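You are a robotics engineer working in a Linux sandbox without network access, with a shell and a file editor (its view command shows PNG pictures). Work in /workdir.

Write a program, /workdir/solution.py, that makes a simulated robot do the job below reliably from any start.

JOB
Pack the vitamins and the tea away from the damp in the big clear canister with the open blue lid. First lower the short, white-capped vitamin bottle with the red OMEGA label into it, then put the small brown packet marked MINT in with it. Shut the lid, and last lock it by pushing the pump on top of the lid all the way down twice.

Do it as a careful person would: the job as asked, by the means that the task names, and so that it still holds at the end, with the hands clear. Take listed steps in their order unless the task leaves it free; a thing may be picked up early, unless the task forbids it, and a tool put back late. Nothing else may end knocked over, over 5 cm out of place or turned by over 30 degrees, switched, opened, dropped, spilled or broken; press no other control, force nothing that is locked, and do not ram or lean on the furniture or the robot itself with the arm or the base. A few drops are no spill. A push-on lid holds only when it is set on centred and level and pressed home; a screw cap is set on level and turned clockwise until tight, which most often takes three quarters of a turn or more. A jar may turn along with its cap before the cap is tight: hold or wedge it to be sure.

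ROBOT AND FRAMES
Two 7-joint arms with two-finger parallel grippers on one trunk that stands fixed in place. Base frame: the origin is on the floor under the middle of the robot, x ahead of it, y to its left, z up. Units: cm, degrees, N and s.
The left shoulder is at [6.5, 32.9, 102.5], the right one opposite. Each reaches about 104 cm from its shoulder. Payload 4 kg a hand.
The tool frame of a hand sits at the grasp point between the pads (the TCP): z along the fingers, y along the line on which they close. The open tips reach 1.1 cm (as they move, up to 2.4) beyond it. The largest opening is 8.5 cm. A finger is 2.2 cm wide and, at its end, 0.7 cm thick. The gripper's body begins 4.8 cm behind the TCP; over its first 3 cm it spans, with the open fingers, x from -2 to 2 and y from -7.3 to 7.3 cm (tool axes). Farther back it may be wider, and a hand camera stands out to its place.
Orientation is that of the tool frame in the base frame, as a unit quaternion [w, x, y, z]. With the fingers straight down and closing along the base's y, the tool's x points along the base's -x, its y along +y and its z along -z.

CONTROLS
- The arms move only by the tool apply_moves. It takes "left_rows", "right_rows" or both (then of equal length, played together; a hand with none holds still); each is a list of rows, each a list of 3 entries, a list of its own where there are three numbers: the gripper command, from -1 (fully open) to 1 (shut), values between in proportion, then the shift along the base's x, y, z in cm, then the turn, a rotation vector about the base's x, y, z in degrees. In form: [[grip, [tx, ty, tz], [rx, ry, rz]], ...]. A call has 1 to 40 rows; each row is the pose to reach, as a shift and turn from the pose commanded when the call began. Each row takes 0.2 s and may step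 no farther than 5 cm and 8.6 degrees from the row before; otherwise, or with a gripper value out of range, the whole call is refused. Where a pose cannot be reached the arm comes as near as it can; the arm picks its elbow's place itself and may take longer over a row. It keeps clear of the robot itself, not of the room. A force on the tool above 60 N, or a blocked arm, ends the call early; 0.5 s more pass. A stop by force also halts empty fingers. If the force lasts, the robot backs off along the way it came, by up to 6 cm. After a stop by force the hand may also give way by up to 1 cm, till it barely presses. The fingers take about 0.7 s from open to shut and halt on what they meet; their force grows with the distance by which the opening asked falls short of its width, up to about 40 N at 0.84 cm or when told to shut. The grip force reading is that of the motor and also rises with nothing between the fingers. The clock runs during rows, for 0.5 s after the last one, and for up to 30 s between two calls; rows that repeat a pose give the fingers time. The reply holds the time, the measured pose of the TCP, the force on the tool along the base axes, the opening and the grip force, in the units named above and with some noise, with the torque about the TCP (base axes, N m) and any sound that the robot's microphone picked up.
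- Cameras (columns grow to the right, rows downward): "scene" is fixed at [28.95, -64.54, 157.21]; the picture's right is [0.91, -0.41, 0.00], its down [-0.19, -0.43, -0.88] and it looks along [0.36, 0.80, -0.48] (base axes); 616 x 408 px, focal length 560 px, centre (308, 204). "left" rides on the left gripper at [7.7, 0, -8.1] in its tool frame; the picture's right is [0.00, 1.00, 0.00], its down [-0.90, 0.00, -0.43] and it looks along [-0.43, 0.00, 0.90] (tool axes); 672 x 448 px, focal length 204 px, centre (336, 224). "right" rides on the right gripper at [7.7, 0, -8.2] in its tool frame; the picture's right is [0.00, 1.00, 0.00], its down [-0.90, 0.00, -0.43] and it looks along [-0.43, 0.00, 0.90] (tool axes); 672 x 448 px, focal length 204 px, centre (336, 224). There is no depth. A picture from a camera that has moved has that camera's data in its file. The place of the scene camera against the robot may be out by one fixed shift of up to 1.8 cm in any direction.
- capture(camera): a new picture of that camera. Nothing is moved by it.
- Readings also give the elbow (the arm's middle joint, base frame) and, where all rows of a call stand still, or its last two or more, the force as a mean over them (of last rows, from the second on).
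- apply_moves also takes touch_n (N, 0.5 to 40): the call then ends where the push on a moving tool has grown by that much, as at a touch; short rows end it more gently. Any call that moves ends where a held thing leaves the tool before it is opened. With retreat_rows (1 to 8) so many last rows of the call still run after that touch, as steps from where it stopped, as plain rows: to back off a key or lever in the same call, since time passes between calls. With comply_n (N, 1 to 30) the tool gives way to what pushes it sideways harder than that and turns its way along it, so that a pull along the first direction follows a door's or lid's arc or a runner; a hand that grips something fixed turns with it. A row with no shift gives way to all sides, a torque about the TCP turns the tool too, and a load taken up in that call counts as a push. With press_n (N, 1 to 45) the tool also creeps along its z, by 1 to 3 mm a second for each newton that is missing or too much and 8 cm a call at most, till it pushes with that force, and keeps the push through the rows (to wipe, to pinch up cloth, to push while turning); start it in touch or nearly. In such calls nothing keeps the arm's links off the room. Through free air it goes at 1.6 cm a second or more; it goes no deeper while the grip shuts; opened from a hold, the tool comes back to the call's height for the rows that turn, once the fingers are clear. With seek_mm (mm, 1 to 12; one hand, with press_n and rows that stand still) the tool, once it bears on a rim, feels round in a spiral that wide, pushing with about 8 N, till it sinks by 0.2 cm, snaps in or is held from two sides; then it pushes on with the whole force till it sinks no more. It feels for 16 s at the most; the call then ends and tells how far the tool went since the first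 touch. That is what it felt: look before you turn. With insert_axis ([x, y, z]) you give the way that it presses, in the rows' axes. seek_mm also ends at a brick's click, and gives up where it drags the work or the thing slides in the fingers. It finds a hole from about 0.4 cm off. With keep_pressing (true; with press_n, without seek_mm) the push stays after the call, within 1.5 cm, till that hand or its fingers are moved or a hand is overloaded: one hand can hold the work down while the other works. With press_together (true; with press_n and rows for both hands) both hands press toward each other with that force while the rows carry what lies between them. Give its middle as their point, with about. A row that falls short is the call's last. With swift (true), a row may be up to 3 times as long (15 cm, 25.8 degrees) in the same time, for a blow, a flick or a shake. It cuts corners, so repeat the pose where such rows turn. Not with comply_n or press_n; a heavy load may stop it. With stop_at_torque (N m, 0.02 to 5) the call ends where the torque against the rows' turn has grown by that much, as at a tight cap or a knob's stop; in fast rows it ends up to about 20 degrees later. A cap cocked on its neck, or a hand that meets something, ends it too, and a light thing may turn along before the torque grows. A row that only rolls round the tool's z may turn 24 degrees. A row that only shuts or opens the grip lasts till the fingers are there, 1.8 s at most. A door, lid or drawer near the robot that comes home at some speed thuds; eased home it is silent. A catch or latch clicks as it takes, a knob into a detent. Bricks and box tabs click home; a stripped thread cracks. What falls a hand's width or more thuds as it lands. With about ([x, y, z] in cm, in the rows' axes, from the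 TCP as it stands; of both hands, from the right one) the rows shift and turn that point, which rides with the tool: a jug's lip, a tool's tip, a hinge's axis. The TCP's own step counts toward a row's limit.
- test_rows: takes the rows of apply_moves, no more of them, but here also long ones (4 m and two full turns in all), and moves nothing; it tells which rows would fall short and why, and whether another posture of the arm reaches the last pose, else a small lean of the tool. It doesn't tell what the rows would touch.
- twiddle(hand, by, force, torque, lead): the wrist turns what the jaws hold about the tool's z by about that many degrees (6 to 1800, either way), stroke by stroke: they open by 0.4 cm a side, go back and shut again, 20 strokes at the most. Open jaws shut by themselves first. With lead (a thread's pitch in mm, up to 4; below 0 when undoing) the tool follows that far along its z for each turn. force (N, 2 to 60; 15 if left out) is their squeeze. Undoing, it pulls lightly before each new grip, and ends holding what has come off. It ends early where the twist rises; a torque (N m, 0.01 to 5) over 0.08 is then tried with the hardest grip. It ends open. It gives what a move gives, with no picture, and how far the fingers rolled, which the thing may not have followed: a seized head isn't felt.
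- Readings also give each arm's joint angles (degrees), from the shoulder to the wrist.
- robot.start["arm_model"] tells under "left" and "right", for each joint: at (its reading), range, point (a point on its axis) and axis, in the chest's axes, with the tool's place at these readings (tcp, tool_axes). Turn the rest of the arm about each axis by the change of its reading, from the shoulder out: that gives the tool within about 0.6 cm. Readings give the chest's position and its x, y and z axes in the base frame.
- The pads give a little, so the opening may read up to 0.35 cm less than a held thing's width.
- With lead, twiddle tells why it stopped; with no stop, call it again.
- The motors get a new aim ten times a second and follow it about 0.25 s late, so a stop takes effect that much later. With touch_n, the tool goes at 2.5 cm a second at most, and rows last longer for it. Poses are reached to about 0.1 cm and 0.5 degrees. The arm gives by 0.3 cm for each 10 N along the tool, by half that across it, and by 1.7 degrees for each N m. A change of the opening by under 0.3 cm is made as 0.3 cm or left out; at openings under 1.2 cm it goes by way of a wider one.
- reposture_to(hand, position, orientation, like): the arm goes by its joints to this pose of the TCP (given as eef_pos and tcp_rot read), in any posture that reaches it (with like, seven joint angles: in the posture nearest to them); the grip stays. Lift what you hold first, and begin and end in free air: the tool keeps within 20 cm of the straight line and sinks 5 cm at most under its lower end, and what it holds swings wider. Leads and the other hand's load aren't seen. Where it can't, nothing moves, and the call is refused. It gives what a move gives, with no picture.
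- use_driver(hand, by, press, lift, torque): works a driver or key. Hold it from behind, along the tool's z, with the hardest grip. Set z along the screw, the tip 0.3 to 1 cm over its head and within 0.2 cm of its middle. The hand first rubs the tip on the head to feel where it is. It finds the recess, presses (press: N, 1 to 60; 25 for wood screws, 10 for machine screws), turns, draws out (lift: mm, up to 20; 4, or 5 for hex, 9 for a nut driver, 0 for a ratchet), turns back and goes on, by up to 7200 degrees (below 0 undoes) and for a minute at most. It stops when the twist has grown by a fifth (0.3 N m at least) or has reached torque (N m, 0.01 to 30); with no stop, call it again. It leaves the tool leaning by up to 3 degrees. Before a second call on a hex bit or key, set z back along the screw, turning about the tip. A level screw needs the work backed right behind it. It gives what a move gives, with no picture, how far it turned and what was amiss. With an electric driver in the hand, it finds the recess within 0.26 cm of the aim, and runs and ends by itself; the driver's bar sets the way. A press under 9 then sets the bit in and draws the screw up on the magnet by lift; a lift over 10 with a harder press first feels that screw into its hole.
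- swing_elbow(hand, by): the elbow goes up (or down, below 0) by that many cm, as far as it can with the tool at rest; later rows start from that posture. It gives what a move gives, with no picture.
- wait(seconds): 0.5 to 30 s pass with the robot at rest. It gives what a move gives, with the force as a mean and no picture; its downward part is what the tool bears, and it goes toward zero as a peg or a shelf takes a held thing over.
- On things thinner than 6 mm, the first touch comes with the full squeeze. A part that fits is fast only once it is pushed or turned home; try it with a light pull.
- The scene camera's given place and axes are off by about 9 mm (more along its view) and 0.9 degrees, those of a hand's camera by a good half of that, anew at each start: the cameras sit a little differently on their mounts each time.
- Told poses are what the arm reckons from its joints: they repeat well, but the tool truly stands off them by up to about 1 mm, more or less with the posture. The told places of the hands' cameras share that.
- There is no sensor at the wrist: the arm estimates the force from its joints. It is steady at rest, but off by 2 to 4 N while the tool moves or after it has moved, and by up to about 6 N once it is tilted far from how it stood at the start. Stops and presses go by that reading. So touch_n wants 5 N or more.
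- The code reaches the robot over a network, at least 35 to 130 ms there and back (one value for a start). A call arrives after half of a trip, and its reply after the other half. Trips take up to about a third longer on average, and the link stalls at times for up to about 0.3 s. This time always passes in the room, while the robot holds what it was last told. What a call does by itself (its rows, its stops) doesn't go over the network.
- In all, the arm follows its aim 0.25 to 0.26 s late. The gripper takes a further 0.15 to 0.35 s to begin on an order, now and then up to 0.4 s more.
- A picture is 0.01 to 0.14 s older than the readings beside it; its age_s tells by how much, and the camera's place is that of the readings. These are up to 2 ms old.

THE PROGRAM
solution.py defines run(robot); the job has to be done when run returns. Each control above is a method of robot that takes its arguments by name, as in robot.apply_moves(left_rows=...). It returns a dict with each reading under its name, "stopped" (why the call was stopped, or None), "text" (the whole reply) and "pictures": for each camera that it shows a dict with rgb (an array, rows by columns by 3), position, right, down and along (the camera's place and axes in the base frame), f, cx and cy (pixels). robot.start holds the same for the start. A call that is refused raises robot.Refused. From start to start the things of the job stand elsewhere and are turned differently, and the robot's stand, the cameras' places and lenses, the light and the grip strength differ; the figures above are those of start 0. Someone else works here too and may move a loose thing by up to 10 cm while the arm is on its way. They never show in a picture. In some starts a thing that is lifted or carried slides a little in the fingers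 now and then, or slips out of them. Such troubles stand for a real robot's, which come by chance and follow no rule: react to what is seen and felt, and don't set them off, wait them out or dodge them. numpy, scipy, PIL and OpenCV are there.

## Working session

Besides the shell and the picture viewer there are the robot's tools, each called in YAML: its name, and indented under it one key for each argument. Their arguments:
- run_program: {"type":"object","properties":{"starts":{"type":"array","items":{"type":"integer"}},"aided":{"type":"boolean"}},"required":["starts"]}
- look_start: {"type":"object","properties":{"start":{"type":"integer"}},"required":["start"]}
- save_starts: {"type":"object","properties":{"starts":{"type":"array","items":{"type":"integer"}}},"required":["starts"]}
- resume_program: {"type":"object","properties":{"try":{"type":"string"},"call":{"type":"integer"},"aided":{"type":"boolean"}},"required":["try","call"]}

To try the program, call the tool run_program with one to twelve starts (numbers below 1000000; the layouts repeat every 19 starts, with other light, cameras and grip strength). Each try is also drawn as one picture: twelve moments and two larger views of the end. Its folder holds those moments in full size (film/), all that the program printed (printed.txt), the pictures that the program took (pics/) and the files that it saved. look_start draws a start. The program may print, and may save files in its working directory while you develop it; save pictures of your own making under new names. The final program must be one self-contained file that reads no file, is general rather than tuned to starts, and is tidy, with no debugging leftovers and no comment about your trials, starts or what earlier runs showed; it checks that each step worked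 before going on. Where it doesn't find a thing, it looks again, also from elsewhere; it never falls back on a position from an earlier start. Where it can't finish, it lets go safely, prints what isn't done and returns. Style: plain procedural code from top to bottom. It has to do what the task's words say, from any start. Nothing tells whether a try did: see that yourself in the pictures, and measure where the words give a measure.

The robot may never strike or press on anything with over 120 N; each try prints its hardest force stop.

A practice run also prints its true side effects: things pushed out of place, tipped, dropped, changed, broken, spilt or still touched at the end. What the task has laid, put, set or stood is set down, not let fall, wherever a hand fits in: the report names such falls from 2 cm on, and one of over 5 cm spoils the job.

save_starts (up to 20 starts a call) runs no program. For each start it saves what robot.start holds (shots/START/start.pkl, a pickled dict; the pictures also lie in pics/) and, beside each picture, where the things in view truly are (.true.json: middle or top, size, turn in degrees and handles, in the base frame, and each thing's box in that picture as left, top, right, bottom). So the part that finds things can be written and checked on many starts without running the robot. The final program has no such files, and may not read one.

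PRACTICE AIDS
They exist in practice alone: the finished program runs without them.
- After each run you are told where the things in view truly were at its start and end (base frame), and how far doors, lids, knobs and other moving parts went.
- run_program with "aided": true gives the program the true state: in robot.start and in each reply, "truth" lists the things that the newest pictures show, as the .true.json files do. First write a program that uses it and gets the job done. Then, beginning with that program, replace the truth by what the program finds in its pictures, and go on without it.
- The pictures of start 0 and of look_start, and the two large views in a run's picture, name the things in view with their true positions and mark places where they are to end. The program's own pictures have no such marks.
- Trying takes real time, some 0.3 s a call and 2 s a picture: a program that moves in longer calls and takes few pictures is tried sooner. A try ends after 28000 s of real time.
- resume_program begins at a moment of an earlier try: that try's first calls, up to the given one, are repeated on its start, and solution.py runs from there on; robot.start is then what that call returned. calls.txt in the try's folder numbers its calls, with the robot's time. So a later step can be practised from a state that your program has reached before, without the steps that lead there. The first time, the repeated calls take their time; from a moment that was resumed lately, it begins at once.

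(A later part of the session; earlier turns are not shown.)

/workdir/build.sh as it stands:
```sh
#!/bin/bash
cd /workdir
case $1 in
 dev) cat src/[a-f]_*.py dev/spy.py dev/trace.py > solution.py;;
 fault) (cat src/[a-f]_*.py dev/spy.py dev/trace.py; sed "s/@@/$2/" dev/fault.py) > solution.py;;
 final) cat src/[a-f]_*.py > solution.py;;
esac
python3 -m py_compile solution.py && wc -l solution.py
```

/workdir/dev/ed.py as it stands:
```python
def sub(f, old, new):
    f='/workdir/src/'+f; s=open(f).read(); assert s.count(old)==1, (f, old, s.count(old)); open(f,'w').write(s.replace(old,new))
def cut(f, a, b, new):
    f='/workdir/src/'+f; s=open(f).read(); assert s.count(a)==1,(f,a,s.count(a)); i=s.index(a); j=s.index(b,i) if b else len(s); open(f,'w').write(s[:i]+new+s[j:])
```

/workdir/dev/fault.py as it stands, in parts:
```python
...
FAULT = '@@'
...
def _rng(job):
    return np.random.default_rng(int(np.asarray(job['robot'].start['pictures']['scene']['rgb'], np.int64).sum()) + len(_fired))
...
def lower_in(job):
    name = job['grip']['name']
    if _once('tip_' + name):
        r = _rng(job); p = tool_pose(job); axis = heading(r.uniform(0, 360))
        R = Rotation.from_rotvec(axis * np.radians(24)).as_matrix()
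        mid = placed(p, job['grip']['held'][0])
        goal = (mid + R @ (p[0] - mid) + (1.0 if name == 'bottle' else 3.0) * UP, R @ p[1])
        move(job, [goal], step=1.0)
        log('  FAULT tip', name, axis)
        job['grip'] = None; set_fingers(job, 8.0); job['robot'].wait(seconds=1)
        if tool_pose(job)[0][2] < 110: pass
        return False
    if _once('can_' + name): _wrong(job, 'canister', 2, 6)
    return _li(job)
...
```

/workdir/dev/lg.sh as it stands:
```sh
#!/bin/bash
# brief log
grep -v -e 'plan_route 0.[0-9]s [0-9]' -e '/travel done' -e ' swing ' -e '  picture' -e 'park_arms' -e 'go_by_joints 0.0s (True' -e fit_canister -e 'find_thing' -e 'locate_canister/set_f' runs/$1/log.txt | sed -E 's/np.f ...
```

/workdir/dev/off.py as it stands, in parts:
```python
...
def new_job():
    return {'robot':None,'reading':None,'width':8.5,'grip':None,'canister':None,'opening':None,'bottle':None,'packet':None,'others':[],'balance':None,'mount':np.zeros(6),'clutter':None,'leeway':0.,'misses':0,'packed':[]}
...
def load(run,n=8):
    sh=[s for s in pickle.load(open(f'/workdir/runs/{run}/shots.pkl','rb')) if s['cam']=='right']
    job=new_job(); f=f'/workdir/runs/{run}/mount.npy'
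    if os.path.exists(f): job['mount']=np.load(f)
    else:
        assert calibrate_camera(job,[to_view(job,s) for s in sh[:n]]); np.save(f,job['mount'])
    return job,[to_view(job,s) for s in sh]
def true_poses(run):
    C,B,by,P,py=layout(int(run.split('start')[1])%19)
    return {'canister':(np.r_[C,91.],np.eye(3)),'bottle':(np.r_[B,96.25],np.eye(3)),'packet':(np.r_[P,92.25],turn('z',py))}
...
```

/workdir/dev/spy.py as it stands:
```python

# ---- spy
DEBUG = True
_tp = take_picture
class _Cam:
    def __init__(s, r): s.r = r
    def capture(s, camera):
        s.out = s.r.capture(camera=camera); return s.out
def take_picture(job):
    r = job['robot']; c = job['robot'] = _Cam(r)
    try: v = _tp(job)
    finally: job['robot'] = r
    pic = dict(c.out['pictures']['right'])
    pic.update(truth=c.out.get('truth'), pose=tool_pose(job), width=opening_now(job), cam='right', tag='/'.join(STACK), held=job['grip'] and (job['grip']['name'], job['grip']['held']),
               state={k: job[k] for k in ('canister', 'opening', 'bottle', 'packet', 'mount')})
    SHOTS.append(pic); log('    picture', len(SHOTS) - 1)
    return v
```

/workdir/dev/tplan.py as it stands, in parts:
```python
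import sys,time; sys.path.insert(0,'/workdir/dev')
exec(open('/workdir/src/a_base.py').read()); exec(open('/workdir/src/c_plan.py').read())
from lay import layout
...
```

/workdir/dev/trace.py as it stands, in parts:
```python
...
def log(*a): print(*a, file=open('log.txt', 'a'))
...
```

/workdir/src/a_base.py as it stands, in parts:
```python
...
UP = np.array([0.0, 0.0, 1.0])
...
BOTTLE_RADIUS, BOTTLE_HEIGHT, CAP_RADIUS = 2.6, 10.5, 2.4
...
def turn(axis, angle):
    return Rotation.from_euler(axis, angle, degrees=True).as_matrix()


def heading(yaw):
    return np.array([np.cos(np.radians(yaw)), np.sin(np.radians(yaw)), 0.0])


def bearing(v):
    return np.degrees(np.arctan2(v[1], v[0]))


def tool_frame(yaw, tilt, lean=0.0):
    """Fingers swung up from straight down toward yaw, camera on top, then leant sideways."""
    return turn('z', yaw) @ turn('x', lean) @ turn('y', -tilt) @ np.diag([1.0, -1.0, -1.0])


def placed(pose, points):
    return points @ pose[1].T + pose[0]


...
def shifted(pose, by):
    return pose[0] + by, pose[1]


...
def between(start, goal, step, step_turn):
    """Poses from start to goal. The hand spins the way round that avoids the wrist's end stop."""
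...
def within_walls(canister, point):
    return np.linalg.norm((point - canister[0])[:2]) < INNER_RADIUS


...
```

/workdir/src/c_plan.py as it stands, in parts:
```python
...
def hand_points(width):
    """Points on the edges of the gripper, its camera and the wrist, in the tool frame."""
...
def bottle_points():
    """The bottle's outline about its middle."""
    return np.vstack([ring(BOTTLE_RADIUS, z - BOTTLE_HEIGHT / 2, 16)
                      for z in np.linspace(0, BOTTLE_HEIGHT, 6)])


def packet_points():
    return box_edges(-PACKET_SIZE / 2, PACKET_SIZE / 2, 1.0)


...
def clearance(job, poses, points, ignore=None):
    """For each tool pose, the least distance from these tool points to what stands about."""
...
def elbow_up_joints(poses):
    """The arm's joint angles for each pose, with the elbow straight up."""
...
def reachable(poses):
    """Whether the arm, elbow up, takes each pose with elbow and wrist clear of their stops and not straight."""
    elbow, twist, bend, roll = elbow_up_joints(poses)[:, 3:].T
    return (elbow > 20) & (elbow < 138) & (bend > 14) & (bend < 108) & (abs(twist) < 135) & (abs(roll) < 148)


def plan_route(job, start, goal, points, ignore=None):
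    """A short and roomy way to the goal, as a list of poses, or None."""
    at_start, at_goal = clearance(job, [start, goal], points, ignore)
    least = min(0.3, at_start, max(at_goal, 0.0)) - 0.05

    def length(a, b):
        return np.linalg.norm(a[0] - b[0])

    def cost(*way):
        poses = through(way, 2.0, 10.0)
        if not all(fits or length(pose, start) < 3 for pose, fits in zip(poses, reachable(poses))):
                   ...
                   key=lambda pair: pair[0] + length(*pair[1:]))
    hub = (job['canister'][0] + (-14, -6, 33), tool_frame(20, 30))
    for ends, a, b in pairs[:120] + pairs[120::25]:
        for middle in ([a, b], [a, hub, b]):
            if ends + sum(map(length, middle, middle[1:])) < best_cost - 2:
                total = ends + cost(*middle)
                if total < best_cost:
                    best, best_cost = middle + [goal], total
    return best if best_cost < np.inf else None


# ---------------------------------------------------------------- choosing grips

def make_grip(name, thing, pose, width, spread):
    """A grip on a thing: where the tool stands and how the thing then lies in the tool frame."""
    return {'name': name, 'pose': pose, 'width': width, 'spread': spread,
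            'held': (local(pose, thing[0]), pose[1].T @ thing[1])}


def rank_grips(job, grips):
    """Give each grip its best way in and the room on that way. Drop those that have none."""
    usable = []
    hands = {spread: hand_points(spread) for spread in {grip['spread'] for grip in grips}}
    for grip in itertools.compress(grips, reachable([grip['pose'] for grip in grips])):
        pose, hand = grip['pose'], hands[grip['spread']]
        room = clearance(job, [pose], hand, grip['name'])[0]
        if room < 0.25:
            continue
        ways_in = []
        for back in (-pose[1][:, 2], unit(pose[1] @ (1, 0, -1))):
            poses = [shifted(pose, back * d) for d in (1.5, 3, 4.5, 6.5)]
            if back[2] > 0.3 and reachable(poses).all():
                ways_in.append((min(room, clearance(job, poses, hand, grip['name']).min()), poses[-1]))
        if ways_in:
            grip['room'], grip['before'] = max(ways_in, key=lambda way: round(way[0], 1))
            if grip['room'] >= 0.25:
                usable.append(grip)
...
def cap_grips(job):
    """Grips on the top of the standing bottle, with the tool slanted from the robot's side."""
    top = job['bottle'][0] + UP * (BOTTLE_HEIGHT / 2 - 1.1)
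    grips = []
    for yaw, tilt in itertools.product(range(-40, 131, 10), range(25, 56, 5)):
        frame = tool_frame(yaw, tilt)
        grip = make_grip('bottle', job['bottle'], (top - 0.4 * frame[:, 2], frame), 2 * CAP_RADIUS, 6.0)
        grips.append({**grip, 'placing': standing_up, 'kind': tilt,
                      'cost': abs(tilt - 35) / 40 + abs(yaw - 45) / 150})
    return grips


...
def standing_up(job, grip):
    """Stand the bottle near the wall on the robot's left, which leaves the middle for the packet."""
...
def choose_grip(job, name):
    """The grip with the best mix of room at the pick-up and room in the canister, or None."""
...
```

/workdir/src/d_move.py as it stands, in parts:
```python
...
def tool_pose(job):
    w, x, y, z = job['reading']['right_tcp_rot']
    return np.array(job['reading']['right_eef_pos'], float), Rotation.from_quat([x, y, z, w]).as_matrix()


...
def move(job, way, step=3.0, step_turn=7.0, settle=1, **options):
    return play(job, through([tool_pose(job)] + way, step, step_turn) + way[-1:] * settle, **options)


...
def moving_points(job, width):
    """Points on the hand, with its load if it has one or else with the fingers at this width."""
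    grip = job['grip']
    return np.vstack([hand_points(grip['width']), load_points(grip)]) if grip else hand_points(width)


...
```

```bash
cd /workdir; cat > dev/lg2.sh <<'EOF'
#!/bin/bash
# log up to the lid, with the truth of bottle and packet
dev/lg.sh $1 400 | sed -E "s/, \('er lid.*//; s/err [0-9.]+ //; s/, array\(.*//; s/'(bottle|packet)', \[/[/g; s/\[\('er lid.*//" | sed '/swing_lid/,$d' | awk '/area_inside/{a=a" "sprintf("%.0f",$3); next} {if(a)print " areas"a; a=""; print}' | cut -c1-${2:-160}
EOF
chmod +x dev/lg2.sh; dev/lg2.sh 020_start3
```

```text
 survey 13.6s [([59.59, -2.98, 90.97], 0, 1.0), ([73.86, 19.96, 93.49], 78, 0.0), ([61.21, 10.02, 92.21], 76, 1.0), (100.0)
 choose_grip 0.1s None
 choose_grip 0.2s None
 choose_grip 0.2s None
 choose_grip 0.3s ('bottle', 'y91 t38', (30, (-2.4000000000000004)), 'room 0.30')
 still_there 0.0s ('bottle', True, ([73.81, 19.94, 93.5], 78, 0.0))
 197.0 pick_up done 5 [69.77 14.34 99.89] y92 t38 F [-2.1, 2.5, 2.0] w 6.21 0.2 [([73.7, 19.8, 93.6], 90), ([61.1, 10.0, 92.2], 0)
 200.4 pick_up done 14 [72.59 17.11 94.79] y92 t38 F [-3.3, 1.8, 2.4] w 6.21 0.0 [([73.7, 19.8, 93.6], 90), ([61.1, 10.0, 92.2], 0)
 202.0 pick_up/set_fingers done 3 [72.58 17.1 94.8 ] y91 t38 F [-3.6, 1.7, 2.7] w 5.16 42.9 [([73.7, 19.8, 93.6], 90), ([61.1, 10.0, 92.2], 0)
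 203.4 pick_up done 4 [72.57 17.09 96.36] y91 t38 F [-2.4, 4.0, -0.8] w 5.16 42.7 [([73.7, 19.8, 95.1], 90), ([61.1, 10.0, 92.2], 0)
 pick_up 1.1s True
 canister_still_there 0.0s True
 216.8 lower_in done 2 [ 59.6 -1.63 111.55] y-90 t6 F [-2.7, 1.1, 1.2] w 5.16 42.3 [([59.9, -3.4, 108.7], 127), ([61.1, 10.0, 92.2], 0)
 223.1 lower_in touch 28 [59.55 -1.65 99.02] y-90 t0 F [-1.9, 1.5, 3.1] w 5.16 42.9 28 
 224.7 lower_in/set_fingers done 3 [59.55 -1.65 99.03] y-90 t0 F [-1.4, 1.5, 2.9] w 5.85 0.0 [([59.5, -2.0, 94.0], 90), ([61.1, 10.0, 92.2], 0)
 228.5 lower_in done 16 [ 59.61 -1.65 111.53] y-90 t6 F [-2.5, 2.6, 2.0] w 5.85 0.0 [([59.5, -2.0, 94.0], 90), ([61.1, 10.0, 92.2], 0)
 lower_in 0.9s True
 still_there 0.0s ('bottle', False, ([59.56, -3.59, 96.28], 48, -0.5))
 survey 10.3s [([59.59, -2.99, 90.95], 0, 1.0), ([59.58, -1.9, 93.96], 87, 0.0), ([61.22, 10.03, 92.17], 76, 1.0), (99.9)
 choose_grip 0.4s ('packet', 'y76 t10', (1, 10, 0, 0), 'room 0.27')
 still_there 0.0s ('packet', False, ([61.22, 10.03, 92.17], 76, 1.0))
 pick_up 0.6s False
 survey 4.1s [([59.59, -2.98, 90.95], 0, 1.0), ([59.58, -1.89, 93.96], 87, 0.0), ([54.57, 9.79, 92.2], 83, 1.0), (100.1)
 choose_grip 1.4s ('packet', 'y-7 t20', (0, 20, -1, 0), 'room 1.52')
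 still_there 0.0s ('packet', True, ([54.52, 9.84, 92.21], 82, 1.0))
 324.1 pick_up done 5 [51. 10.33 99.6 ] y-8 t20 F [-3.5, 2.0, 0.8] w 7.23 0.0 [([59.5, -2.0, 94.0], 90), ([54.4, 9.8, 92.2], 0)
 327.5 pick_up done 14 [53.15 9.99 93.54] y-8 t20 F [-3.3, 2.4, 1.9] w 7.23 0.1 [([59.5, -2.0, 94.0], 90), ([54.4, 9.8, 92.2], 0)
 329.1 pick_up/set_fingers done 3 [53.15 10.01 93.6 ] y-8 t20 F [-3.2, 2.3, 3.3] w 5.88 42.9 [([59.5, -2.0, 94.0], 90), ([54.4, 9.8, 92.2], 0)
 330.6 pick_up done 4 [53.13 9.99 95.08] y-8 t20 F [-3.8, 0.3, -0.6] w 5.85 43.0 [([59.5, -2.0, 94.0], 90), ([54.4, 9.8, 93.7], 0)
 pick_up 1.5s True
 canister_still_there 0.0s True
 342.7 lower_in done 2 [ 59.59 -3.01 107.72] y177 t0 F [-3.1, 1.4, 0.7] w 5.85 42.4 [([59.5, -2.0, 94.0], 90), ([58.8, -3.0, 106.0], 19)
 346.7 lower_in done 17 [59.57 -2.99 99.94] y177 t0 F [-1.4, 0.5, 3.4] w 5.85 42.7 [([59.5, -2.0, 94.0], 90), ([58.8, -3.0, 98.2], 20)
 348.1 lower_in/set_fingers done 3 [59.57 -2.99 99.94] y177 t0 F [-1.4, 0.6, 3.6] w 6.51 0.1 [([59.3, -2.0, 94.0], 90), ([54.5, -2.5, 93.9], 90)
 351.0 lower_in done 11 [ 59.58 -2.94 107.68] y177 t0 F [-0.9, 2.1, -0.2] w 6.51 0.0 [([59.3, -2.0, 94.0], 90), ([54.5, -2.5, 93.9], 90)
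 lower_in 0.5s True
 still_there 0.0s ('packet', False, ([58.73, -2.94, 98.2], -93, 0.94))
 areas 13
 canister_still_there 0.0s True
```

View /workdir/runs/020_start3/film.png

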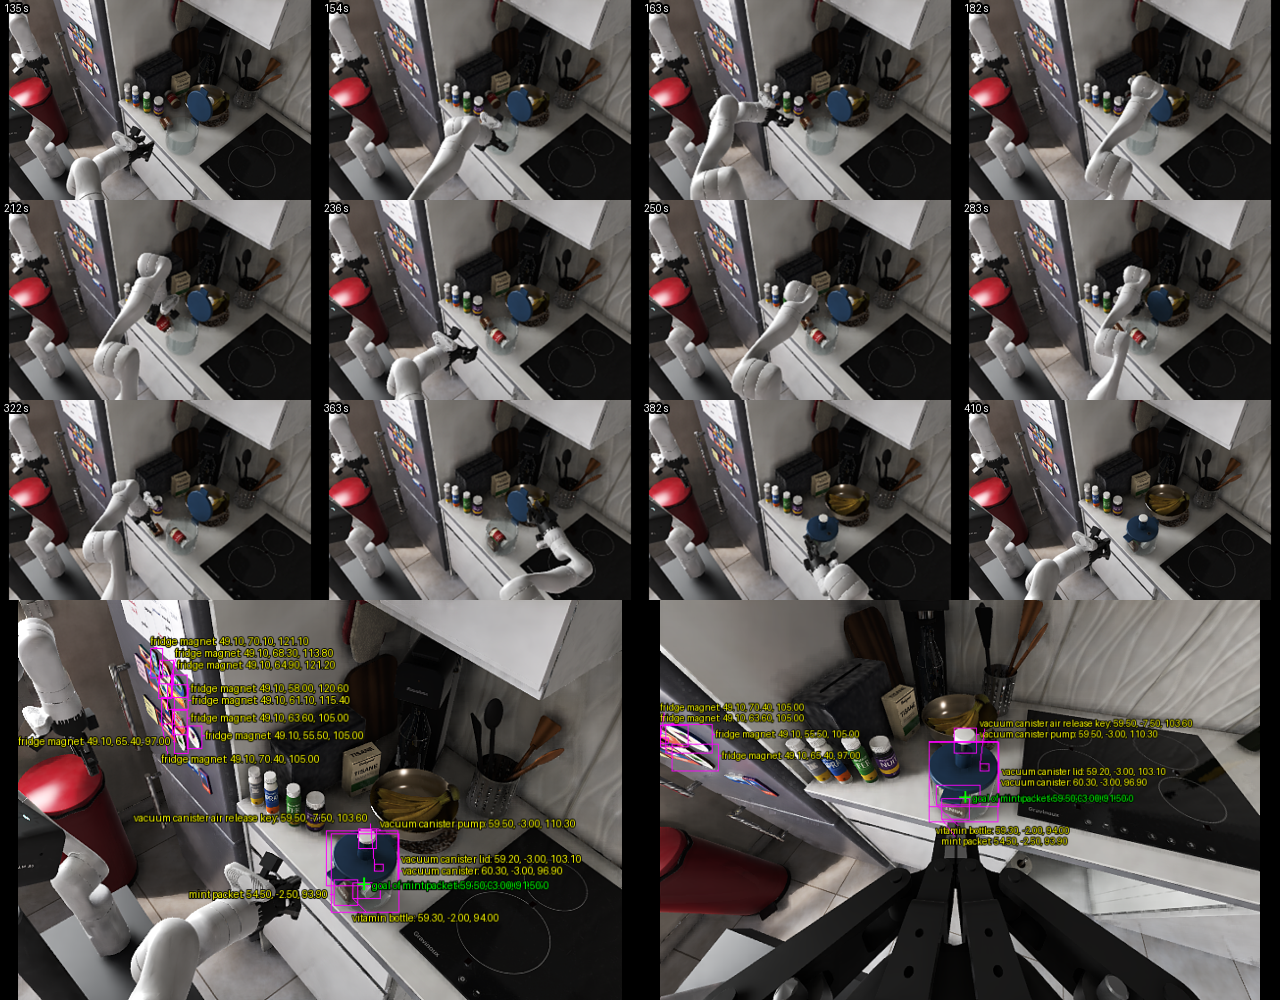

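```bash
cd /workdir; python3 - <<'EOF'
s=open('dev/fault.py').read()
a=s.index("        r = _rng(job); p = tool_pose(job); axis"); b=s.index("        log('  FAULT tip'")
s=s[:a]+'''        r = _rng(job); p = tool_pose(job); mid = placed(p, job['grip']['held'][0])
        for k in range(300):
            axis = heading(r.uniform(0, 360))
            R = Rotation.from_rotvec(axis * np.radians(38 if name == 'bottle' else 50)).as_matrix()
            goal = (mid + R @ (p[0] - mid) + r.uniform(1, 2 + k / 40) * UP + r.normal(0, 1, 3) * (1, 1, 0), R @ p[1])
            way = between(p, goal, 1, 5)
            if reachable(way).all() and clearance(job, way, moving_points(job, 8), name).min() > 0.3 and clearance(job, [goal], hand_points(8), name)[0] > 0.3: break
        move(job, [goal], step=1.0)
'''+s[b:]
open('dev/fault.py','w').write(s)
EOF
./build.sh fault "tip_bottle can_lid"
```

```text
1386 solution.py
```

run_program:
  starts: [0,12,14,16]
  aided: true

```text
start 0: the program ran to its end; ended at 393 s after 227 calls; force stops 0; side effects: none; picture: runs/021_start0/film.png
truly, at the start (base frame, cm): vitamin bottle middle [76.8, 20.9, 96.2], turned 94.0 degrees; vacuum canister top [64.5, -3.0, 91.5], turned -90.0 degrees; mint packet middle [65.3, 10.1, 92.2], turned -19.0 degrees; vacuum canister lid middle [74.5, -3.0, 111.5], turned to 100.0 degrees (shut 0.0, open 100.0); vacuum canister pump middle [81.6, -3.0, 110.0], slid to -0.0 (shut 0.0, open 2.5); vitamin bottle middle [60.2, 35.5, 97.5], turned -40.0 degrees; throat spray bottle middle [61.5, 30.0, 98.2], turned -40.0 degrees; fridge magnet middle [54.1, 55.5, 105.0], turned -90.0 degrees; fridge magnet middle [54.1, 58.0, 120.6], turned -90.0 degrees; vitamin bottle middle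 [64.0, 23.5, 97.7], turned -40.0 degrees; hob power key middle [65.1, -34.8, 91.6], slid to -0.0 (shut 0.0, open 0.2); fridge magnet middle [54.1, 63.6, 105.0], turned -90.0 degrees; hob minus key middle [65.1, -38.8, 91.6], slid to -0.0 (shut 0.0, open 0.2); fridge magnet middle [54.1, 53.8, 89.0], turned -90.0 degrees; hob plus key middle [65.1, -42.8, 91.6], slid to -0.0 (shut 0.0, open 0.2); fridge magnet middle [54.1, 64.9, 121.2], turned -90.0 degrees
truly, at the end (base frame, cm): vitamin bottle middle [79.7, 12.5, 93.6], turned -36.0 degrees; vacuum canister top [64.5, -3.0, 91.5], turned -90.0 degrees; mint packet middle [65.3, 10.1, 92.2], turned -19.0 degrees; vacuum canister lid middle [74.5, -3.0, 111.5], turned to 100.0 degrees (shut 0.0, open 100.0); vacuum canister pump middle [81.6, -3.0, 110.0], slid to -0.0 (shut 0.0, open 2.5); fridge magnet middle [54.1, 58.0, 120.6], turned -90.0 degrees; fridge magnet middle [54.1, 61.1, 115.4], turned -90.0 degrees; fridge magnet middle [54.1, 55.5, 105.0], turned -90.0 degrees; fridge magnet middle [54.1, 64.9, 121.2], turned -90.0 degrees; fridge magnet middle [54.1, 63.6, 105.0], turned -90.0 degrees; fridge magnet middle [54.1, 68.3, 113.8], turned -90.0 degrees; fridge magnet middle [54.1, 70.1, 121.1], turned -90.0 degrees; vacuum canister middle [65.3, -3.0, 96.9], turned -90.0 degrees; fridge magnet middle [54.1, 70.4, 105.0], turned -90.0 degrees; fridge magnet middle [54.1, 65.4, 97.0], turned -90.0 degrees; fridge magnet middle [54.1, 74.9, 113.1], turned -90.0 degrees
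truly, parts that move: vacuum canister lid turns from 0 (shut) to 100 (open) degrees: 100 at the start, 100 to 100 on the way, 100 at the end; vacuum canister pump slides from 0 (shut) to 25 (open) mm: -0 at the start, -0 to -0 on the way, -0 at the end; hob power key slides from 0 (shut) to 2 (open) mm: -0 at the start, -0 to -0 on the way, -0 at the end; hob minus key slides from 0 (shut) to 2 (open) mm: -0 at the start, -0 to -0 on the way, -0 at the end; hob plus key slides from 0 (shut) to 2 (open) mm: -0 at the start, -0 to -0 on the way, -0 at the end; hob one zone key slides from 0 (shut) to 2 (open) mm: -0 at the start, -0 to -0 on the way, -0 at the end; soda maker seal slides from 0 (shut) to 12 (open) mm: 0 at the start, 0 to 0 on the way, 0 at the end
Stopped because the bottle could not be brought into the canister. Not done: put the bottle in, put the packet in, shut the lid, push the pump down twice.

start 12: the program ran to its end; ended at 414 s after 263 calls; force stops 0; side effects: none; picture: runs/021_start12/film.png
truly, at the start (base frame, cm): vitamin bottle middle [58.8, 3.6, 96.2], turned 4.0 degrees; vacuum canister top [54.5, -8.0, 91.5], turned -90.0 degrees; mint packet middle [51.0, 6.0, 92.2], turned -90.0 degrees; vacuum canister lid middle [64.5, -8.0, 111.5], turned to 100.0 degrees (shut 0.0, open 100.0); vacuum canister pump middle [71.6, -8.0, 110.0], slid to -0.0 (shut 0.0, open 2.5); fridge magnet middle [44.1, 50.5, 105.0], turned -90.0 degrees; vitamin bottle middle [50.2, 30.5, 97.5], turned -40.0 degrees; throat spray bottle middle [51.5, 25.0, 98.2], turned -40.0 degrees; fridge magnet middle [44.1, 56.1, 115.4], turned -90.0 degrees; vitamin bottle middle [54.0, 18.5, 97.7], turned -40.0 degrees; fridge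 magnet middle [44.1, 58.6, 105.0], turned -90.0 degrees; hob power key middle [55.1, -39.8, 91.6], slid to -0.0 (shut 0.0, open 0.2); fridge magnet middle [44.1, 48.8, 89.0], turned -90.0 degrees; hob minus key middle [55.1, -43.8, 91.6], slid to -0.0 (shut 0.0, open 0.2); fridge magnet middle [44.1, 60.4, 97.0], turned -90.0 degrees; fridge magnet middle [44.1, 55.8, 89.9], turned -90.0 degrees
truly, at the end (base frame, cm): vitamin bottle middle [58.7, 1.5, 96.2], turned 4.0 degrees; vacuum canister top [54.5, -8.0, 91.5], turned -90.0 degrees; mint packet middle [51.0, 6.0, 92.2], turned -90.0 degrees; vacuum canister lid middle [64.5, -8.0, 111.5], turned to 100.0 degrees (shut 0.0, open 100.0); vacuum canister pump middle [71.6, -8.0, 110.0], slid to -0.0 (shut 0.0, open 2.5); fridge magnet middle [44.1, 56.1, 115.4], turned -90.0 degrees; fridge magnet middle [44.1, 50.5, 105.0], turned -90.0 degrees; fridge magnet middle [44.1, 58.6, 105.0], turned -90.0 degrees; fridge magnet middle [44.1, 65.4, 105.0], turned -90.0 degrees; fridge magnet middle [44.1, 60.4, 97.0], turned -90.0 degrees; vacuum canister middle [55.3, -8.0, 96.9], turned -90.0 degrees; fridge door middle [47.6, 66.6, 125.2], turned to 0.0 degrees (shut 0.0, open 112.0); fridge magnet middle [44.1, 69.2, 97.1], turned -90.0 degrees; fridge magnet middle [44.1, 55.8, 89.9], turned -90.0 degrees; fridge magnet middle [44.1, 48.8, 89.0], turned -90.0 degrees; vitamin bottle middle [57.8, 13.5, 96.5], turned -40.0 degrees
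truly, parts that move: vacuum canister lid turns from 0 (shut) to 100 (open) degrees: 100 at the start, 100 to 100 on the way, 100 at the end; vacuum canister pump slides from 0 (shut) to 25 (open) mm: -0 at the start, -0 to -0 on the way, -0 at the end; hob power key slides from 0 (shut) to 2 (open) mm: -0 at the start, -0 to -0 on the way, -0 at the end; hob minus key slides from 0 (shut) to 2 (open) mm: -0 at the start, -0 to -0 on the way, -0 at the end; fridge door turns from 0 (shut) to 112 (open) degrees: 0 at the start, 0 to 0 on the way, 0 at the end; hob one zone key slides from 0 (shut) to 2 (open) mm: -0 at the start, -0 to -0 on the way, -0 at the end
Stopped because the bottle could not be brought into the canister. Not done: put the bottle in, put the packet in, shut the lid, push the pump down twice.

start 14: the program ran to its end; ended at 161 s after 85 calls; force stops 0; side effects: none; picture: runs/021_start14/film.png
truly, at the start (base frame, cm): vitamin bottle middle [71.8, 15.6, 96.2], turned 123.0 degrees; vacuum canister top [59.5, -8.0, 91.5], turned -90.0 degrees; mint packet middle [58.7, 4.5, 92.2], turned -74.0 degrees; vacuum canister lid middle [69.5, -8.0, 111.5], turned to 100.0 degrees (shut 0.0, open 100.0); vacuum canister pump middle [76.6, -8.0, 110.0], slid to -0.0 (shut 0.0, open 2.5); fridge magnet middle [49.1, 50.5, 105.0], turned -90.0 degrees; vitamin bottle middle [55.2, 30.5, 97.5], turned -40.0 degrees; fridge magnet middle [49.1, 56.1, 115.4], turned -90.0 degrees; throat spray bottle middle [56.5, 25.0, 98.2], turned -40.0 degrees; fridge magnet middle [49.1, 58.6, 105.0], turned -90.0 degrees; vitamin bottle middle [59.0, 18.5, 97.7], turned -40.0 degrees; fridge magnet middle [49.1, 48.8, 89.0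], turned -90.0 degrees; hob power key middle [60.1, -39.8, 91.6], slid to -0.0 (shut 0.0, open 0.2); hob minus key middle [60.1, -43.8, 91.6], slid to -0.0 (shut 0.0, open 0.2); fridge magnet middle [49.1, 60.4, 97.0], turned -90.0 degrees; fridge magnet middle [49.1, 55.8, 89.9], turned -90.0 degrees
truly, at the end (base frame, cm): vitamin bottle middle [70.2, 12.6, 93.6], turned 164.0 degrees; vacuum canister top [59.5, -8.0, 91.5], turned -90.0 degrees; mint packet middle [58.7, 4.5, 92.2], turned -74.0 degrees; vacuum canister lid middle [69.5, -8.0, 111.5], turned to 100.0 degrees (shut 0.0, open 100.0); vacuum canister pump middle [76.6, -8.0, 110.0], slid to -0.0 (shut 0.0, open 2.5); fridge magnet middle [49.1, 56.1, 115.4], turned -90.0 degrees; fridge magnet middle [49.1, 50.5, 105.0], turned -90.0 degrees; fridge magnet middle [49.1, 58.6, 105.0], turned -90.0 degrees; fridge magnet middle [49.1, 65.4, 105.0], turned -90.0 degrees; vacuum canister middle [60.3, -8.0, 96.9], turned -90.0 degrees; fridge magnet middle [49.1, 60.4, 97.0], turned -90.0 degrees; fridge door middle [52.6, 66.6, 125.2], turned to 0.0 degrees (shut 0.0, open 112.0); fridge magnet middle [49.1, 69.2, 97.1], turned -90.0 degrees; fridge magnet middle [49.1, 55.8, 89.9], turned -90.0 degrees; fridge magnet middle [49.1, 48.8, 89.0], turned -90.0 degrees; vitamin bottle middle [59.0, 18.5, 97.7], turned -40.0 degrees
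truly, parts that move: vacuum canister lid turns from 0 (shut) to 100 (open) degrees: 100 at the start, 100 to 100 on the way, 100 at the end; vacuum canister pump slides from 0 (shut) to 25 (open) mm: -0 at the start, -0 to -0 on the way, -0 at the end; hob power key slides from 0 (shut) to 2 (open) mm: -0 at the start, -0 to -0 on the way, -0 at the end; hob minus key slides from 0 (shut) to 2 (open) mm: -0 at the start, -0 to -0 on the way, -0 at the end; hob plus key slides from 0 (shut) to 2 (open) mm: -0 at the start, -0 to -0 on the way, -0 at the end; fridge door turns from 0 (shut) to 112 (open) degrees: 0 at the start, 0 to 0 on the way, 0 at the end; soda maker seal slides from 0 (shut) to 12 (open) mm: 0 at the start, 0 to 0 on the way, 0 at the end; soda maker button slides from 0 (shut) to 8 (open) mm: -0 at the start, -0 to -0 on the way, -0 at the end
Stopped because the canister with the blue lid was not found. Not done: put the bottle in, put the packet in, shut the lid, push the pump down twice.

start 16: the program ran to its end; ended at 284 s after 143 calls; force stops 0; side effects: none; picture: runs/021_start16/film.png
truly, at the start (base frame, cm): vitamin bottle middle [68.8, 12.2, 96.2], turned -40.0 degrees; vacuum canister top [54.5, -8.0, 91.5], turned -90.0 degrees; mint packet middle [60.0, 4.7, 92.2], turned -50.0 degrees; vacuum canister lid middle [64.5, -8.0, 111.5], turned to 100.0 degrees (shut 0.0, open 100.0); vacuum canister pump middle [71.6, -8.0, 110.0], slid to -0.0 (shut 0.0, open 2.5); fridge magnet middle [44.1, 50.5, 105.0], turned -90.0 degrees; vitamin bottle middle [50.2, 30.5, 97.5], turned -40.0 degrees; throat spray bottle middle [51.5, 25.0, 98.2], turned -40.0 degrees; fridge magnet middle [44.1,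 56.1, 115.4], turned -90.0 degrees; vitamin bottle middle [54.0, 18.5, 97.7], turned -40.0 degrees; fridge magnet middle [44.1, 58.6, 105.0], turned -90.0 degrees; hob power key middle [55.1, -39.8, 91.6], slid to -0.0 (shut 0.0, open 0.2); fridge magnet middle [44.1, 48.8, 89.0], turned -90.0 degrees; hob minus key middle [55.1, -43.8, 91.6], slid to -0.0 (shut 0.0, open 0.2); hob plus key middle [55.1, -47.8, 91.6], slid to -0.0 (shut 0.0, open 0.2); fridge magnet middle [44.1, 60.4, 97.0], turned -90.0 degrees
truly, at the end (base frame, cm): vitamin bottle middle [53.8, -4.1, 96.6], turned 38.0 degrees; vacuum canister top [54.5, -8.0, 91.5], turned -90.0 degrees; mint packet middle [54.9, -10.5, 92.6], turned -79.0 degrees; vacuum canister lid middle [54.2, -8.0, 103.1], turned to -0.0 degrees (shut 0.0, open 100.0); vacuum canister pump middle [54.5, -8.0, 110.3], slid to -0.0 (shut 0.0, open 2.5); fridge magnet middle [44.1, 56.1, 115.4], turned -90.0 degrees; vacuum canister air release key middle [54.5, -12.5, 103.6], slid to -0.0 (shut 0.0, open 0.2); fridge magnet middle [44.1, 50.5, 105.0], turned -90.0 degrees; fridge magnet middle [44.1, 58.6, 105.0], turned -90.0 degrees; fridge magnet middle [44.1, 65.4, 105.0], turned -90.0 degrees; fridge magnet middle [44.1, 60.4, 97.0], turned -90.0 degrees; vacuum canister middle [55.3, -8.0, 96.9], turned -90.0 degrees; fridge door middle [47.6, 66.6, 125.2], turned to 0.0 degrees (shut 0.0, open 112.0); fridge magnet middle [44.1, 69.2, 97.1], turned -90.0 degrees; fridge magnet middle [44.1, 55.8, 89.9], turned -90.0 degrees; fridge magnet middle [44.1, 48.8, 89.0], turned -90.0 degrees
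truly, parts that move: vacuum canister lid turns from 0 (shut) to 100 (open) degrees: 100 at the start, -0 to 100 on the way, -0 at the end; vacuum canister pump slides from 0 (shut) to 25 (open) mm: -0 at the start, -0 to 25 on the way, -0 at the end; hob power key slides from 0 (shut) to 2 (open) mm: -0 at the start, -0 to -0 on the way, -0 at the end; hob minus key slides from 0 (shut) to 2 (open) mm: -0 at the start, -0 to -0 on the way, -0 at the end; hob plus key slides from 0 (shut) to 2 (open) mm: -0 at the start, -0 to -0 on the way, -0 at the end; fridge door turns from 0 (shut) to 112 (open) degrees: 0 at the start, 0 to 0 on the way, 0 at the end; hob one zone key slides from 0 (shut) to 2 (open) mm: -0 at the start, -0 to -0 on the way, -0 at the end; soda maker seal slides from 0 (shut) to 12 (open) mm: 0 at the start, 0 to 0 on the way, 0 at the end
Done: both things are packed, the lid is shut and the pump went down twice.
```

```bash
cd /workdir; for s in 0 12 14; do echo == $s; dev/lg2.sh 021_start$s 150 | sed -n '/FAULT/,$p' | head -12; done; grep -A12 FAULT runs/021_start14/log.txt | sed -E "s/ +/ /g; s/\[\('bot.*//" | cut -c1-170
```

```text
== 0
 FAULT tip bottle [ 0.94 -0.35 0. ]
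 71.1 set_fingers done 3 [ 75.22 17.27 103.31] y-1 t75 F [-1.0, 1.7, 2.1] w 8.0 0.1 [([78.3, 13.5, 93.6], 90), ([65.3, 10.1, 92.2], 0)
 77.0 travel done 7 [ 75.29 17.2 108.31] y-2 t75 F [-0.1, 1.7, 2.5] w 8.0 0.1 [([79.7, 12.5, 93.6], 90), ([65.3, 10.1, 92.2], 0)
 survey 9.4s [([64.41, -3.01, 90.98], 0, 1.0), ([79.45, 12.41, 93.5], -125, 0.0), ([65.27, 10.04, 92.17], -18, 1.0), (99.7)
 choose_grip 0.1s None
 choose_grip 0.1s None
 choose_grip 0.1s None
 choose_grip 0.1s None
 pick_up 0.3s False
 survey 10.0s [([64.4, -3.01, 91.0], 0, 1.0), ([79.45, 12.41, 93.51], -125, 0.0), ([65.27, 10.06, 92.17], -19, 1.0), (99.6)
 choose_grip 0.1s None
 choose_grip 0.1s None
== 12
 FAULT tip bottle [-0.9 -0.44 0. ]
 75.6 set_fingers done 3 [ 56.17 6.8 102.94] y65 t38 F [1.1, 1.0, -0.6] w 8.02 0.0 [([58.8, 1.6, 96.3], 1), ([51.0, 6.0, 92.2], 0)
 78.6 travel done 4 [ 56.23 6.72 107.91] y65 t38 F [1.9, 1.3, 0.7] w 8.02 0.0 [([58.7, 1.5, 96.2], 0), ([51.0, 6.0, 92.2], 0)
 survey 6.0s [([54.56, -7.99, 90.8], 0, 1.0), ([58.71, 1.57, 96.07], -5, 1.0), ([51.02, 5.99, 92.09], 90, 1.0), (99.7)
 choose_grip 0.0s None
 choose_grip 0.0s None
 choose_grip 0.0s None
 choose_grip 0.0s None
 pick_up 0.1s False
 survey 6.3s [([54.53, -8.03, 90.83], 0, 1.0), ([58.7, 1.57, 96.07], -6, 1.0), ([51.0, 5.98, 92.11], 90, 1.0), (99.7)
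 choose_grip 0.0s None
 choose_grip 0.0s None
== 14
 FAULT tip bottle [ 0.86 -0.51 0. ]
 71.8 set_fingers done 3 [ 70.64 12.87 102.09] y19 t67 F [-2.0, -0.5, 1.5] w 8.03 0.1 [([70.5, 11.5, 93.6], 90), ([58.7, 4.5, 92.2], 0)
 78.4 travel done 4 [ 70.68 12.85 107.11] y18 t66 F [-0.1, -0.6, 0.7] w 8.03 0.1 [([70.5, 11.5, 93.6], 90), ([58.7, 4.5, 92.2], 0)
 survey 10.7s [([59.44, -8.05, 90.76], 0, 1.0), ([70.41, 11.32, 93.33], -121, 0.0), ([58.64, 4.39, 92.0], 106, 1.0), (99.7)
 choose_grip 0.3s None
 choose_grip 0.6s ('bottle', 'y89 t16', (0, (-3.6)), 'room 0.28')
 still_there 0.0s ('bottle', True, ([70.5, 11.3, 93.34], -120, 0.0))
 139.1 pick_up done 5 [ 66.59 8.19 100.53] y90 t16 F [1.9, 0.4, 0.2] w 8.53 0.0 [([70.5, 11.5, 93.6], 90), ([58.7, 4.5, 92.2], 0)
 142.9 pick_up done 15 [68.46 8.19 94.28] y90 t16 F [1.1, 1.1, 1.4] w 8.53 0.0 [([70.5, 11.5, 93.6], 90), ([58.7, 4.5, 92.2], 0)
 145.1 pick_up/set_fingers done 3 [68.49 8.17 94.35] y89 t16 F [2.1, 0.5, 3.4] w 4.84 30.0 [([70.0, 12.6, 93.6], 90), ([58.7, 4.5, 92.2], 0)
 146.5 pick_up done 4 [68.45 8.17 95.7 ] y89 t16 F [0.7, -0.3, -0.6] w 4.84 30.0 [([70.0, 12.6, 94.9], 90), ([58.7, 4.5, 92.2], 0)
 pick_up 1.1s True
 FAULT tip bottle [ 0.86 -0.51 0. ]
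 71.8 set_fingers done 3 [ 70.64 12.87 102.09] y19 t67 err 0.01 F [-2.0, -0.5, 1.5] w 8.03 0.1 q [ 3 50 -44 87 -12 -11 33] 
 swing [37.79, -31.89, 130.01] [32.4, -23.69, 133.89] [ 20 42 -12 88 50 -18 -46] 5.2s [-0.03 0.03 0.03]
 plan_route 0.0s 1
 78.4 travel done 4 [ 70.68 12.85 107.11] y18 t66 err 0.05 F [-0.1, -0.6, 0.7] w 8.03 0.1 q [ 14 40 -24 84 64 -9 -56] 
 plan_route 0.1s 4
 84.1 locate_canister/travel done 23 [ 35.08 -8.14 120.26] y16 t60 err 0.04 F [0.1, 0.3, -0.5] w 8.03 0.1 q [ -80 18 -162 120 68 65 -91] 
 85.5 locate_canister/set_fingers done 3 [ 35.08 -8.15 120.26] y16 t60 err 0.01 F [0.1, 0.3, -0.6] w 8.53 0.0 q [ -80 18 -162 120 68 65 -90] 
 picture 14
 fit_canister 0.0s (([59.49, -8.08, 90.77], 0, 1.0), np.float64(99.5), array([0.95]))
 fit_canister 0.0s (([59.48, -8.11, 90.78], 1, 1.0), np.float64(99.5), array([0.95]))
 fit_canister 0.0s (([59.48, -8.14, 90.77], 1, 1.0), np.float64(99.5), array([0.96]))
 fit_canister 0.0s (([59.49, -8.14, 90.77], 1, 1.0), np.float64(99.5), array([0.96]))
```

```bash
cd /workdir; tail -22 runs/021_start14/log.txt | sed -E "s/ +/ /g; s/\[\('bot.*//; s/F \[[^]]*\]//" | cut -c1-190
```

```text
 still_there 0.0s ('bottle', True, ([70.5, 11.3, 93.34], -120, 0.0))
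 139.1 pick_up done 5 [ 66.59 8.19 100.53] y90 t16 err 0.04  w 8.53 0.0 q [38 57 -2 25 12 86 51] 
 142.9 pick_up done 15 [68.46 8.19 94.28] y90 t16 err 0.05  w 8.53 0.0 q [37 60 -2 29 11 79 51] 
 145.1 pick_up/set_fingers done 3 [68.49 8.17 94.35] y89 t16 err 0.08  w 4.84 30.0 q [37 60 -2 29 11 79 51] 
 146.5 pick_up done 4 [68.45 8.17 95.7 ] y89 t16 err 0.16  w 4.84 30.0 q [37 61 -2 25 11 82 52] 
 pick_up 1.1s True
 plan_route 0.4s None
 lower_in 0.6s False
 plan_route 0.4s None
 plan_route 0.3s None
 plan_route 0.6s None
 plan_route 0.5s None
 plan_route 0.3s None
 plan_route 0.5s None
 plan_route 0.1s 1
 150.8 put_back/travel done 3 [68.35 8.25 96.81] y90 t16 err 0.09  w 4.84 29.4 q [37 60 -2 24 12 83 52] 
 152.9 withdraw/put_back touch 7 [68.44 8.21 94.35] y90 t16 err 0.39  w 4.84 29.6 q [37 60 -2 30 12 78 50] stopped in row 7 (right hand): the force on the tool changed by as much as was aske
 154.5 put_back/set_fingers done 3 [68.44 8.21 94.35] y90 t16 err 0.00  w 8.4 0.0 q [37 60 -2 30 12 78 50] 
 156.7 withdraw/put_back done 8 [ 66.63 8.21 100.42] y90 t16 err 0.10  w 8.4 0.1 q [38 57 -2 24 12 87 51] 
 put_back 0.1s True
 plan_route 0.0s 1
 160.7 withdraw/travel done 16 [ 35.12 -8.13 120.36] y15 t60 err 0.11  w 8.4 0.0 q [ 65 -17 -10 119 59 57 -85] 
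```

```bash
cd /workdir/dev; cat > t21.py <<'EOF'
from t7 import *
M=pickle.load(open('maps.pkl','rb'))
run='015_start88'; job=new_job(); T=true_poses(run); job.update(T); job['opening']=100; job['clutter']=M[run]; C=T['canister'][0]
job['bottle']=(np.array([58.71,1.57,96.25]),np.eye(3))
G=cap_grips(job); R=reachable([g['pose'] for g in G]); hand=hand_points(6.)
rooms=clearance(job,[g['pose'] for g in G],hand,'bottle')
for k in np.argsort(-rooms)[:10]:
    g=G[k]; w=placed(g['pose'],hand); d=clearance(job,[(p,np.eye(3)) for p in w],np.zeros((1,3)),'bottle'); j=d.argmin()
    print(R[k],'%.2f'%rooms[k],g['kind'],round(bearing(g['pose'][1][:,0])),hand[j],w[j]-C)
for g in rank_grips(job,G): print(g['kind'],round(bearing(g['pose'][1][:,0])),g['room'],bool(standing_up(job,g)))
EOF
python3 t21.py
```

```text
True -0.02 50 50 [-1.52  3.65 -2.18] [5.11 4.96 9.89]
True -0.02 55 20 [-5.5  1.8 -9.7] [-5.91  3.97 10.69]
True -0.04 30 30 [-1.1   4.35 -0.1 ] [5.34 5.2  9.28]
True -0.05 50 20 [-1.1   4.13  0.53] [5.06 5.48 8.47]
True -0.05 25 30 [-1.1   4.35 -0.1 ] [5.34 5.2  9.39]
False -0.05 45 40 [-1.2   5.05 -1.14] [5.97 4.46 9.64]
False -0.06 55 40 [-1.2   5.05 -1.14] [5.96 4.45 9.3 ]
False -0.06 50 40 [-1.2   5.05 -1.14] [5.96 4.45 9.47]
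True -0.06 35 30 [-1.1   3.   -1.01] [4.23 6.12 9.93]
True -0.07 55 50 [-1.35  6.1  -2.7 ] [ 6.75  3.11 10.07]
```

```bash
cd /workdir/dev; python3 - <<'EOF'
from ed import *
sub('c_plan.py',"range(-40, 131, 10), range(25, 56, 5)):\n        frame = tool_frame(yaw, tilt)\n        grip = make_grip('bottle', job['bottle'], (top - 0.4 * frame[:, 2], frame), 2 * CAP_RADIUS, 6.0)",
"range(-40, 131, 5), range(10, 56, 5)):\n        frame = tool_frame(yaw, tilt)\n        pose = top - np.interp(tilt, (10, 25), (0.9, 0.4)) * frame[:, 2], frame\n        grip = make_grip('bottle', job['bottle'], pose, 2 * CAP_RADIUS, 6.0)")
sub('c_plan.py',"'cost': abs(tilt - 35) / 40 + abs(yaw - 45) / 150}","'cost': abs(tilt - 35) / 40 + abs(yaw - 45) / 150 + 0.5 * (tilt < 25)}")
sub('c_plan.py','''def plan_route(job, start, goal, points, ignore=None):
    """A short and roomy way to the goal, as a list of poses, or None."""
''','''def plain_route(job, start, goal, points, ignore):
    """A short and roomy way to the goal in a few straight legs, as a list of poses, or None."""
''')
sub('c_plan.py','''    return best if best_cost < np.inf else None
''','''    return best if best_cost < np.inf else None


def edge_out(job, pose, points, ignore):
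    """Small steps up from a tight spot, each the best of many for room, rise and reach."""
    least = min(0.3, clearance(job, [pose], points, ignore)[0]) - 0.05
    scatter = np.random.default_rng(0).normal(size=(120, 6))
    shifts, turns = 0.6 * scatter[:, :3] + 0.8 * UP, Rotation.from_rotvec(2.5 * scatter[:, 3:], degrees=True)
    way = [pose]
    for _ in range(8):
        steps = list(zip(way[-1][0] + shifts, turns.as_matrix() @ way[-1][1]))
        rooms = clearance(job, steps, points, ignore)
        fits = reachable(steps) & (rooms >= least)
        merits = np.minimum(rooms, 2) + shifts[:, 2] + np.minimum(elbow_up_joints(steps)[:, 3], 40) / 8
        if fits.any():
            way.append(steps[np.where(fits, merits, -np.inf).argmax()])
    return way


def plan_route(job, start, goal, points, ignore=None):
    """A way to the goal that edges out of a tight start or into a tight goal if need be, or None."""
    way = plain_route(job, start, goal, points, ignore)
    if way is None:
        way_out, way_in = (edge_out(job, pose, points, ignore) for pose in (start, goal))
        way = plain_route(job, way_out[-1], way_in[-1], points, ignore)
        return way and way_out[1:] + way + way_in[-2::-1]
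    return way
''')
EOF
cat > t22.py <<'EOF'
from t7 import *
import collections
M=pickle.load(open('maps.pkl','rb')); mode=sys.argv[1]; rng=np.random.default_rng(2); cases=[]
if mode=='lying': cases=[c[:2] for c in pickle.load(open('cases.pkl','rb'))]
else:
    name='packet' if mode=='packet' else 'bottle'
    for run in M:
        job=new_job(); T=true_poses(run); job.update(T); job['opening']=100; job['clutter']=M[run]; C=T['canister'][0]; k=0
        while k<int(sys.argv[2]):
            d=rng.uniform(1,10)*heading(rng.uniform(0,360)); pose=(T[name][0]+d,turn('z',rng.uniform(0,360)))
            if name=='packet': job['bottle']=None
            pts=placed(pose,bottle_points() if name=='bottle' else packet_points())
            if clearance(job,[(np.zeros(3),np.eye(3))],pts[pts[:,2]>92],name)[0]<0.5 or pose[0][0]<C[0]-8 or within_walls(job['canister'],pose[0]): continue
            cases.append((run,pose)); k+=1
tally=collections.Counter(); bad=[]; t0=time.time(); name='packet' if mode=='packet' else 'bottle'
for run,pose in cases:
    if run=='014_start80': continue
    job=new_job(); T=true_poses(run); job.update(T); job['opening']=100; job['clutter']=M[run]; C=T['canister'][0]; job[name]=pose
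    if name=='packet': job['bottle']=(C+(0,4,5.7),np.eye(3))
    for job['leeway'] in (0,.3,.6,.9):
        g=choose_grip(job,name)
        if g: break
    if not g: tally['no grip']+=1; bad.append((run[9:],(pose[0]-C)[:2].round(1).tolist())); continue
    tally['lee%.1f'%job['leeway']]+=1
    hub=(C+(-4,8,26),tool_frame(30,35)); args=(job,hub,g['before'],hand_points(8.5),None)
    tally['in '+('plain' if plain_route(*args) else 'edged' if plan_route(*args) else 'NONE')]+=1
    job['grip']=g; job[name]=None; down=g['placing'](job,g)
    args=(job,shifted(g['pose'],1.5*UP),down['way'][0],moving_points(job,0),name)
    tally['out '+('plain' if plain_route(*args) else 'edged' if plan_route(*args) else 'NONE')]+=1
print(mode,sorted(tally.items()),bad,time.time()-t0)
EOF
python3 t21.py | tail -5; (python3 t22.py lying & (python3 t22.py bottle 6; python3 t22.py packet 3); wait)
```

```text
True -0.04 40 15 [-1.1   3.   -0.07] [3.88 6.38 9.06]
True -0.04 35 45 [-1.3   5.75 -2.18] [ 6.48  3.7  10.77]
True -0.04 30 30 [-1.1   4.35 -0.1 ] [5.34 5.2  9.28]
True -0.04 25 45 [ 1.35  6.39 -4.66] [ 8.08  4.41 14.55]
True -0.05 50 20 [-1.1   4.13  0.53] [5.06 5.48 8.47]
bottle [('in plain', 107), ('lee0.0', 93), ('lee0.3', 6), ('lee0.6', 7), ('lee0.9', 1), ('no grip', 1), ('out edged', 1), ('out plain', 106)] [('88', [5.3, 9.5])] 41.76081037521362
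lying [('in plain', 59), ('lee0.0', 30), ('lee0.3', 11), ('lee0.6', 12), ('lee0.9', 6), ('no grip', 13), ('out edged', 15), ('out plain', 44)] [('76', [14.1, 21.1]), ('78', [12.5, 23.4]), ('79', [10.8, 12.6]), ('79', [12.5, 23.1]), ('81', [11.8, 20.7]), ('85', [8.8, 23.6]), ('86', [7.9, 26.4]), ('88', [7.7, 4.7]), ('89', [6.3, 5.8]), ('90', [10.7, 24.9]), ('93', [12.9, 16.4]), ('93', [13.9, 23.8]), ('94', [4.1, 5.0])] 97.68911123275757
packet [('in plain', 50), ('lee0.0', 47), ('lee0.3', 2), ('lee0.6', 1), ('no grip', 4), ('out plain', 50)] [('76', [-0.7, 12.0]), ('76', [3.3, 14.0]), ('77', [5.5, 11.6]), ('77', [2.3, 11.2])] 59.047454833984375
```

```bash
cd /workdir/dev; cat >> t21.py <<'EOF'
print()
for k,g in enumerate(G):
    y=round(bearing(g['pose'][1][:,0]))
    if g['kind'] in (10,20) and 25<=y<=45:
        w=placed(g['pose'],hand); d=clearance(job,[(p,np.eye(3)) for p in w],np.zeros((1,3)),'bottle'); j=d.argmin()
        print(R[k],'%.2f'%rooms[k],g['kind'],y,hand[j],w[j]-C)
EOF
python3 t21.py | tail -10; sed -n '/^def cap_grips/,/^def lying/p' ../src/c_plan.py
```

```text
True -0.16 10 25 [-1.1   4.13  0.53] [4.92 5.34 9.57]
True -0.15 20 25 [-1.1   4.13  0.53] [5.01 5.38 9.06]
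True -0.10 10 30 [-1.1   4.35 -0.1 ] [ 5.3   5.17 10.19]
True -0.10 20 30 [-1.1   4.35 -0.1 ] [5.29 5.17 9.65]
True -0.14 10 35 [ 1.35  6.39 -4.66] [ 8.17  4.55 15.11]
True -0.14 20 35 [-1.2   5.05 -1.14] [ 5.7   4.45 10.59]
True -0.42 10 40 [ 1.35  6.48 -5.31] [ 8.57  4.77 15.75]
True 0.06 20 40 [ 1.35  6.39 -4.66] [ 7.92  4.34 14.77]
True -0.69 10 45 [ 1.35  6.58 -5.96] [ 8.96  5.02 16.39]
True -0.18 20 45 [ 1.35  6.48 -5.31] [ 8.27  4.46 15.38]
def cap_grips(job):
    """Grips on the top of the standing bottle, with the tool slanted from the robot's side."""
    top = job['bottle'][0] + UP * (BOTTLE_HEIGHT / 2 - 1.1)
    grips = []
    for yaw, tilt in itertools.product(range(-40, 131, 5), range(10, 56, 5)):
        frame = tool_frame(yaw, tilt)
        pose = top - np.interp(tilt, (10, 25), (0.9, 0.4)) * frame[:, 2], frame
        grip = make_grip('bottle', job['bottle'], pose, 2 * CAP_RADIUS, 6.0)
        grips.append({**grip, 'placing': standing_up, 'kind': tilt,
                      'cost': abs(tilt - 35) / 40 + abs(yaw - 45) / 150 + 0.5 * (tilt < 25)})
    return grips


def lying_grips(job):
```

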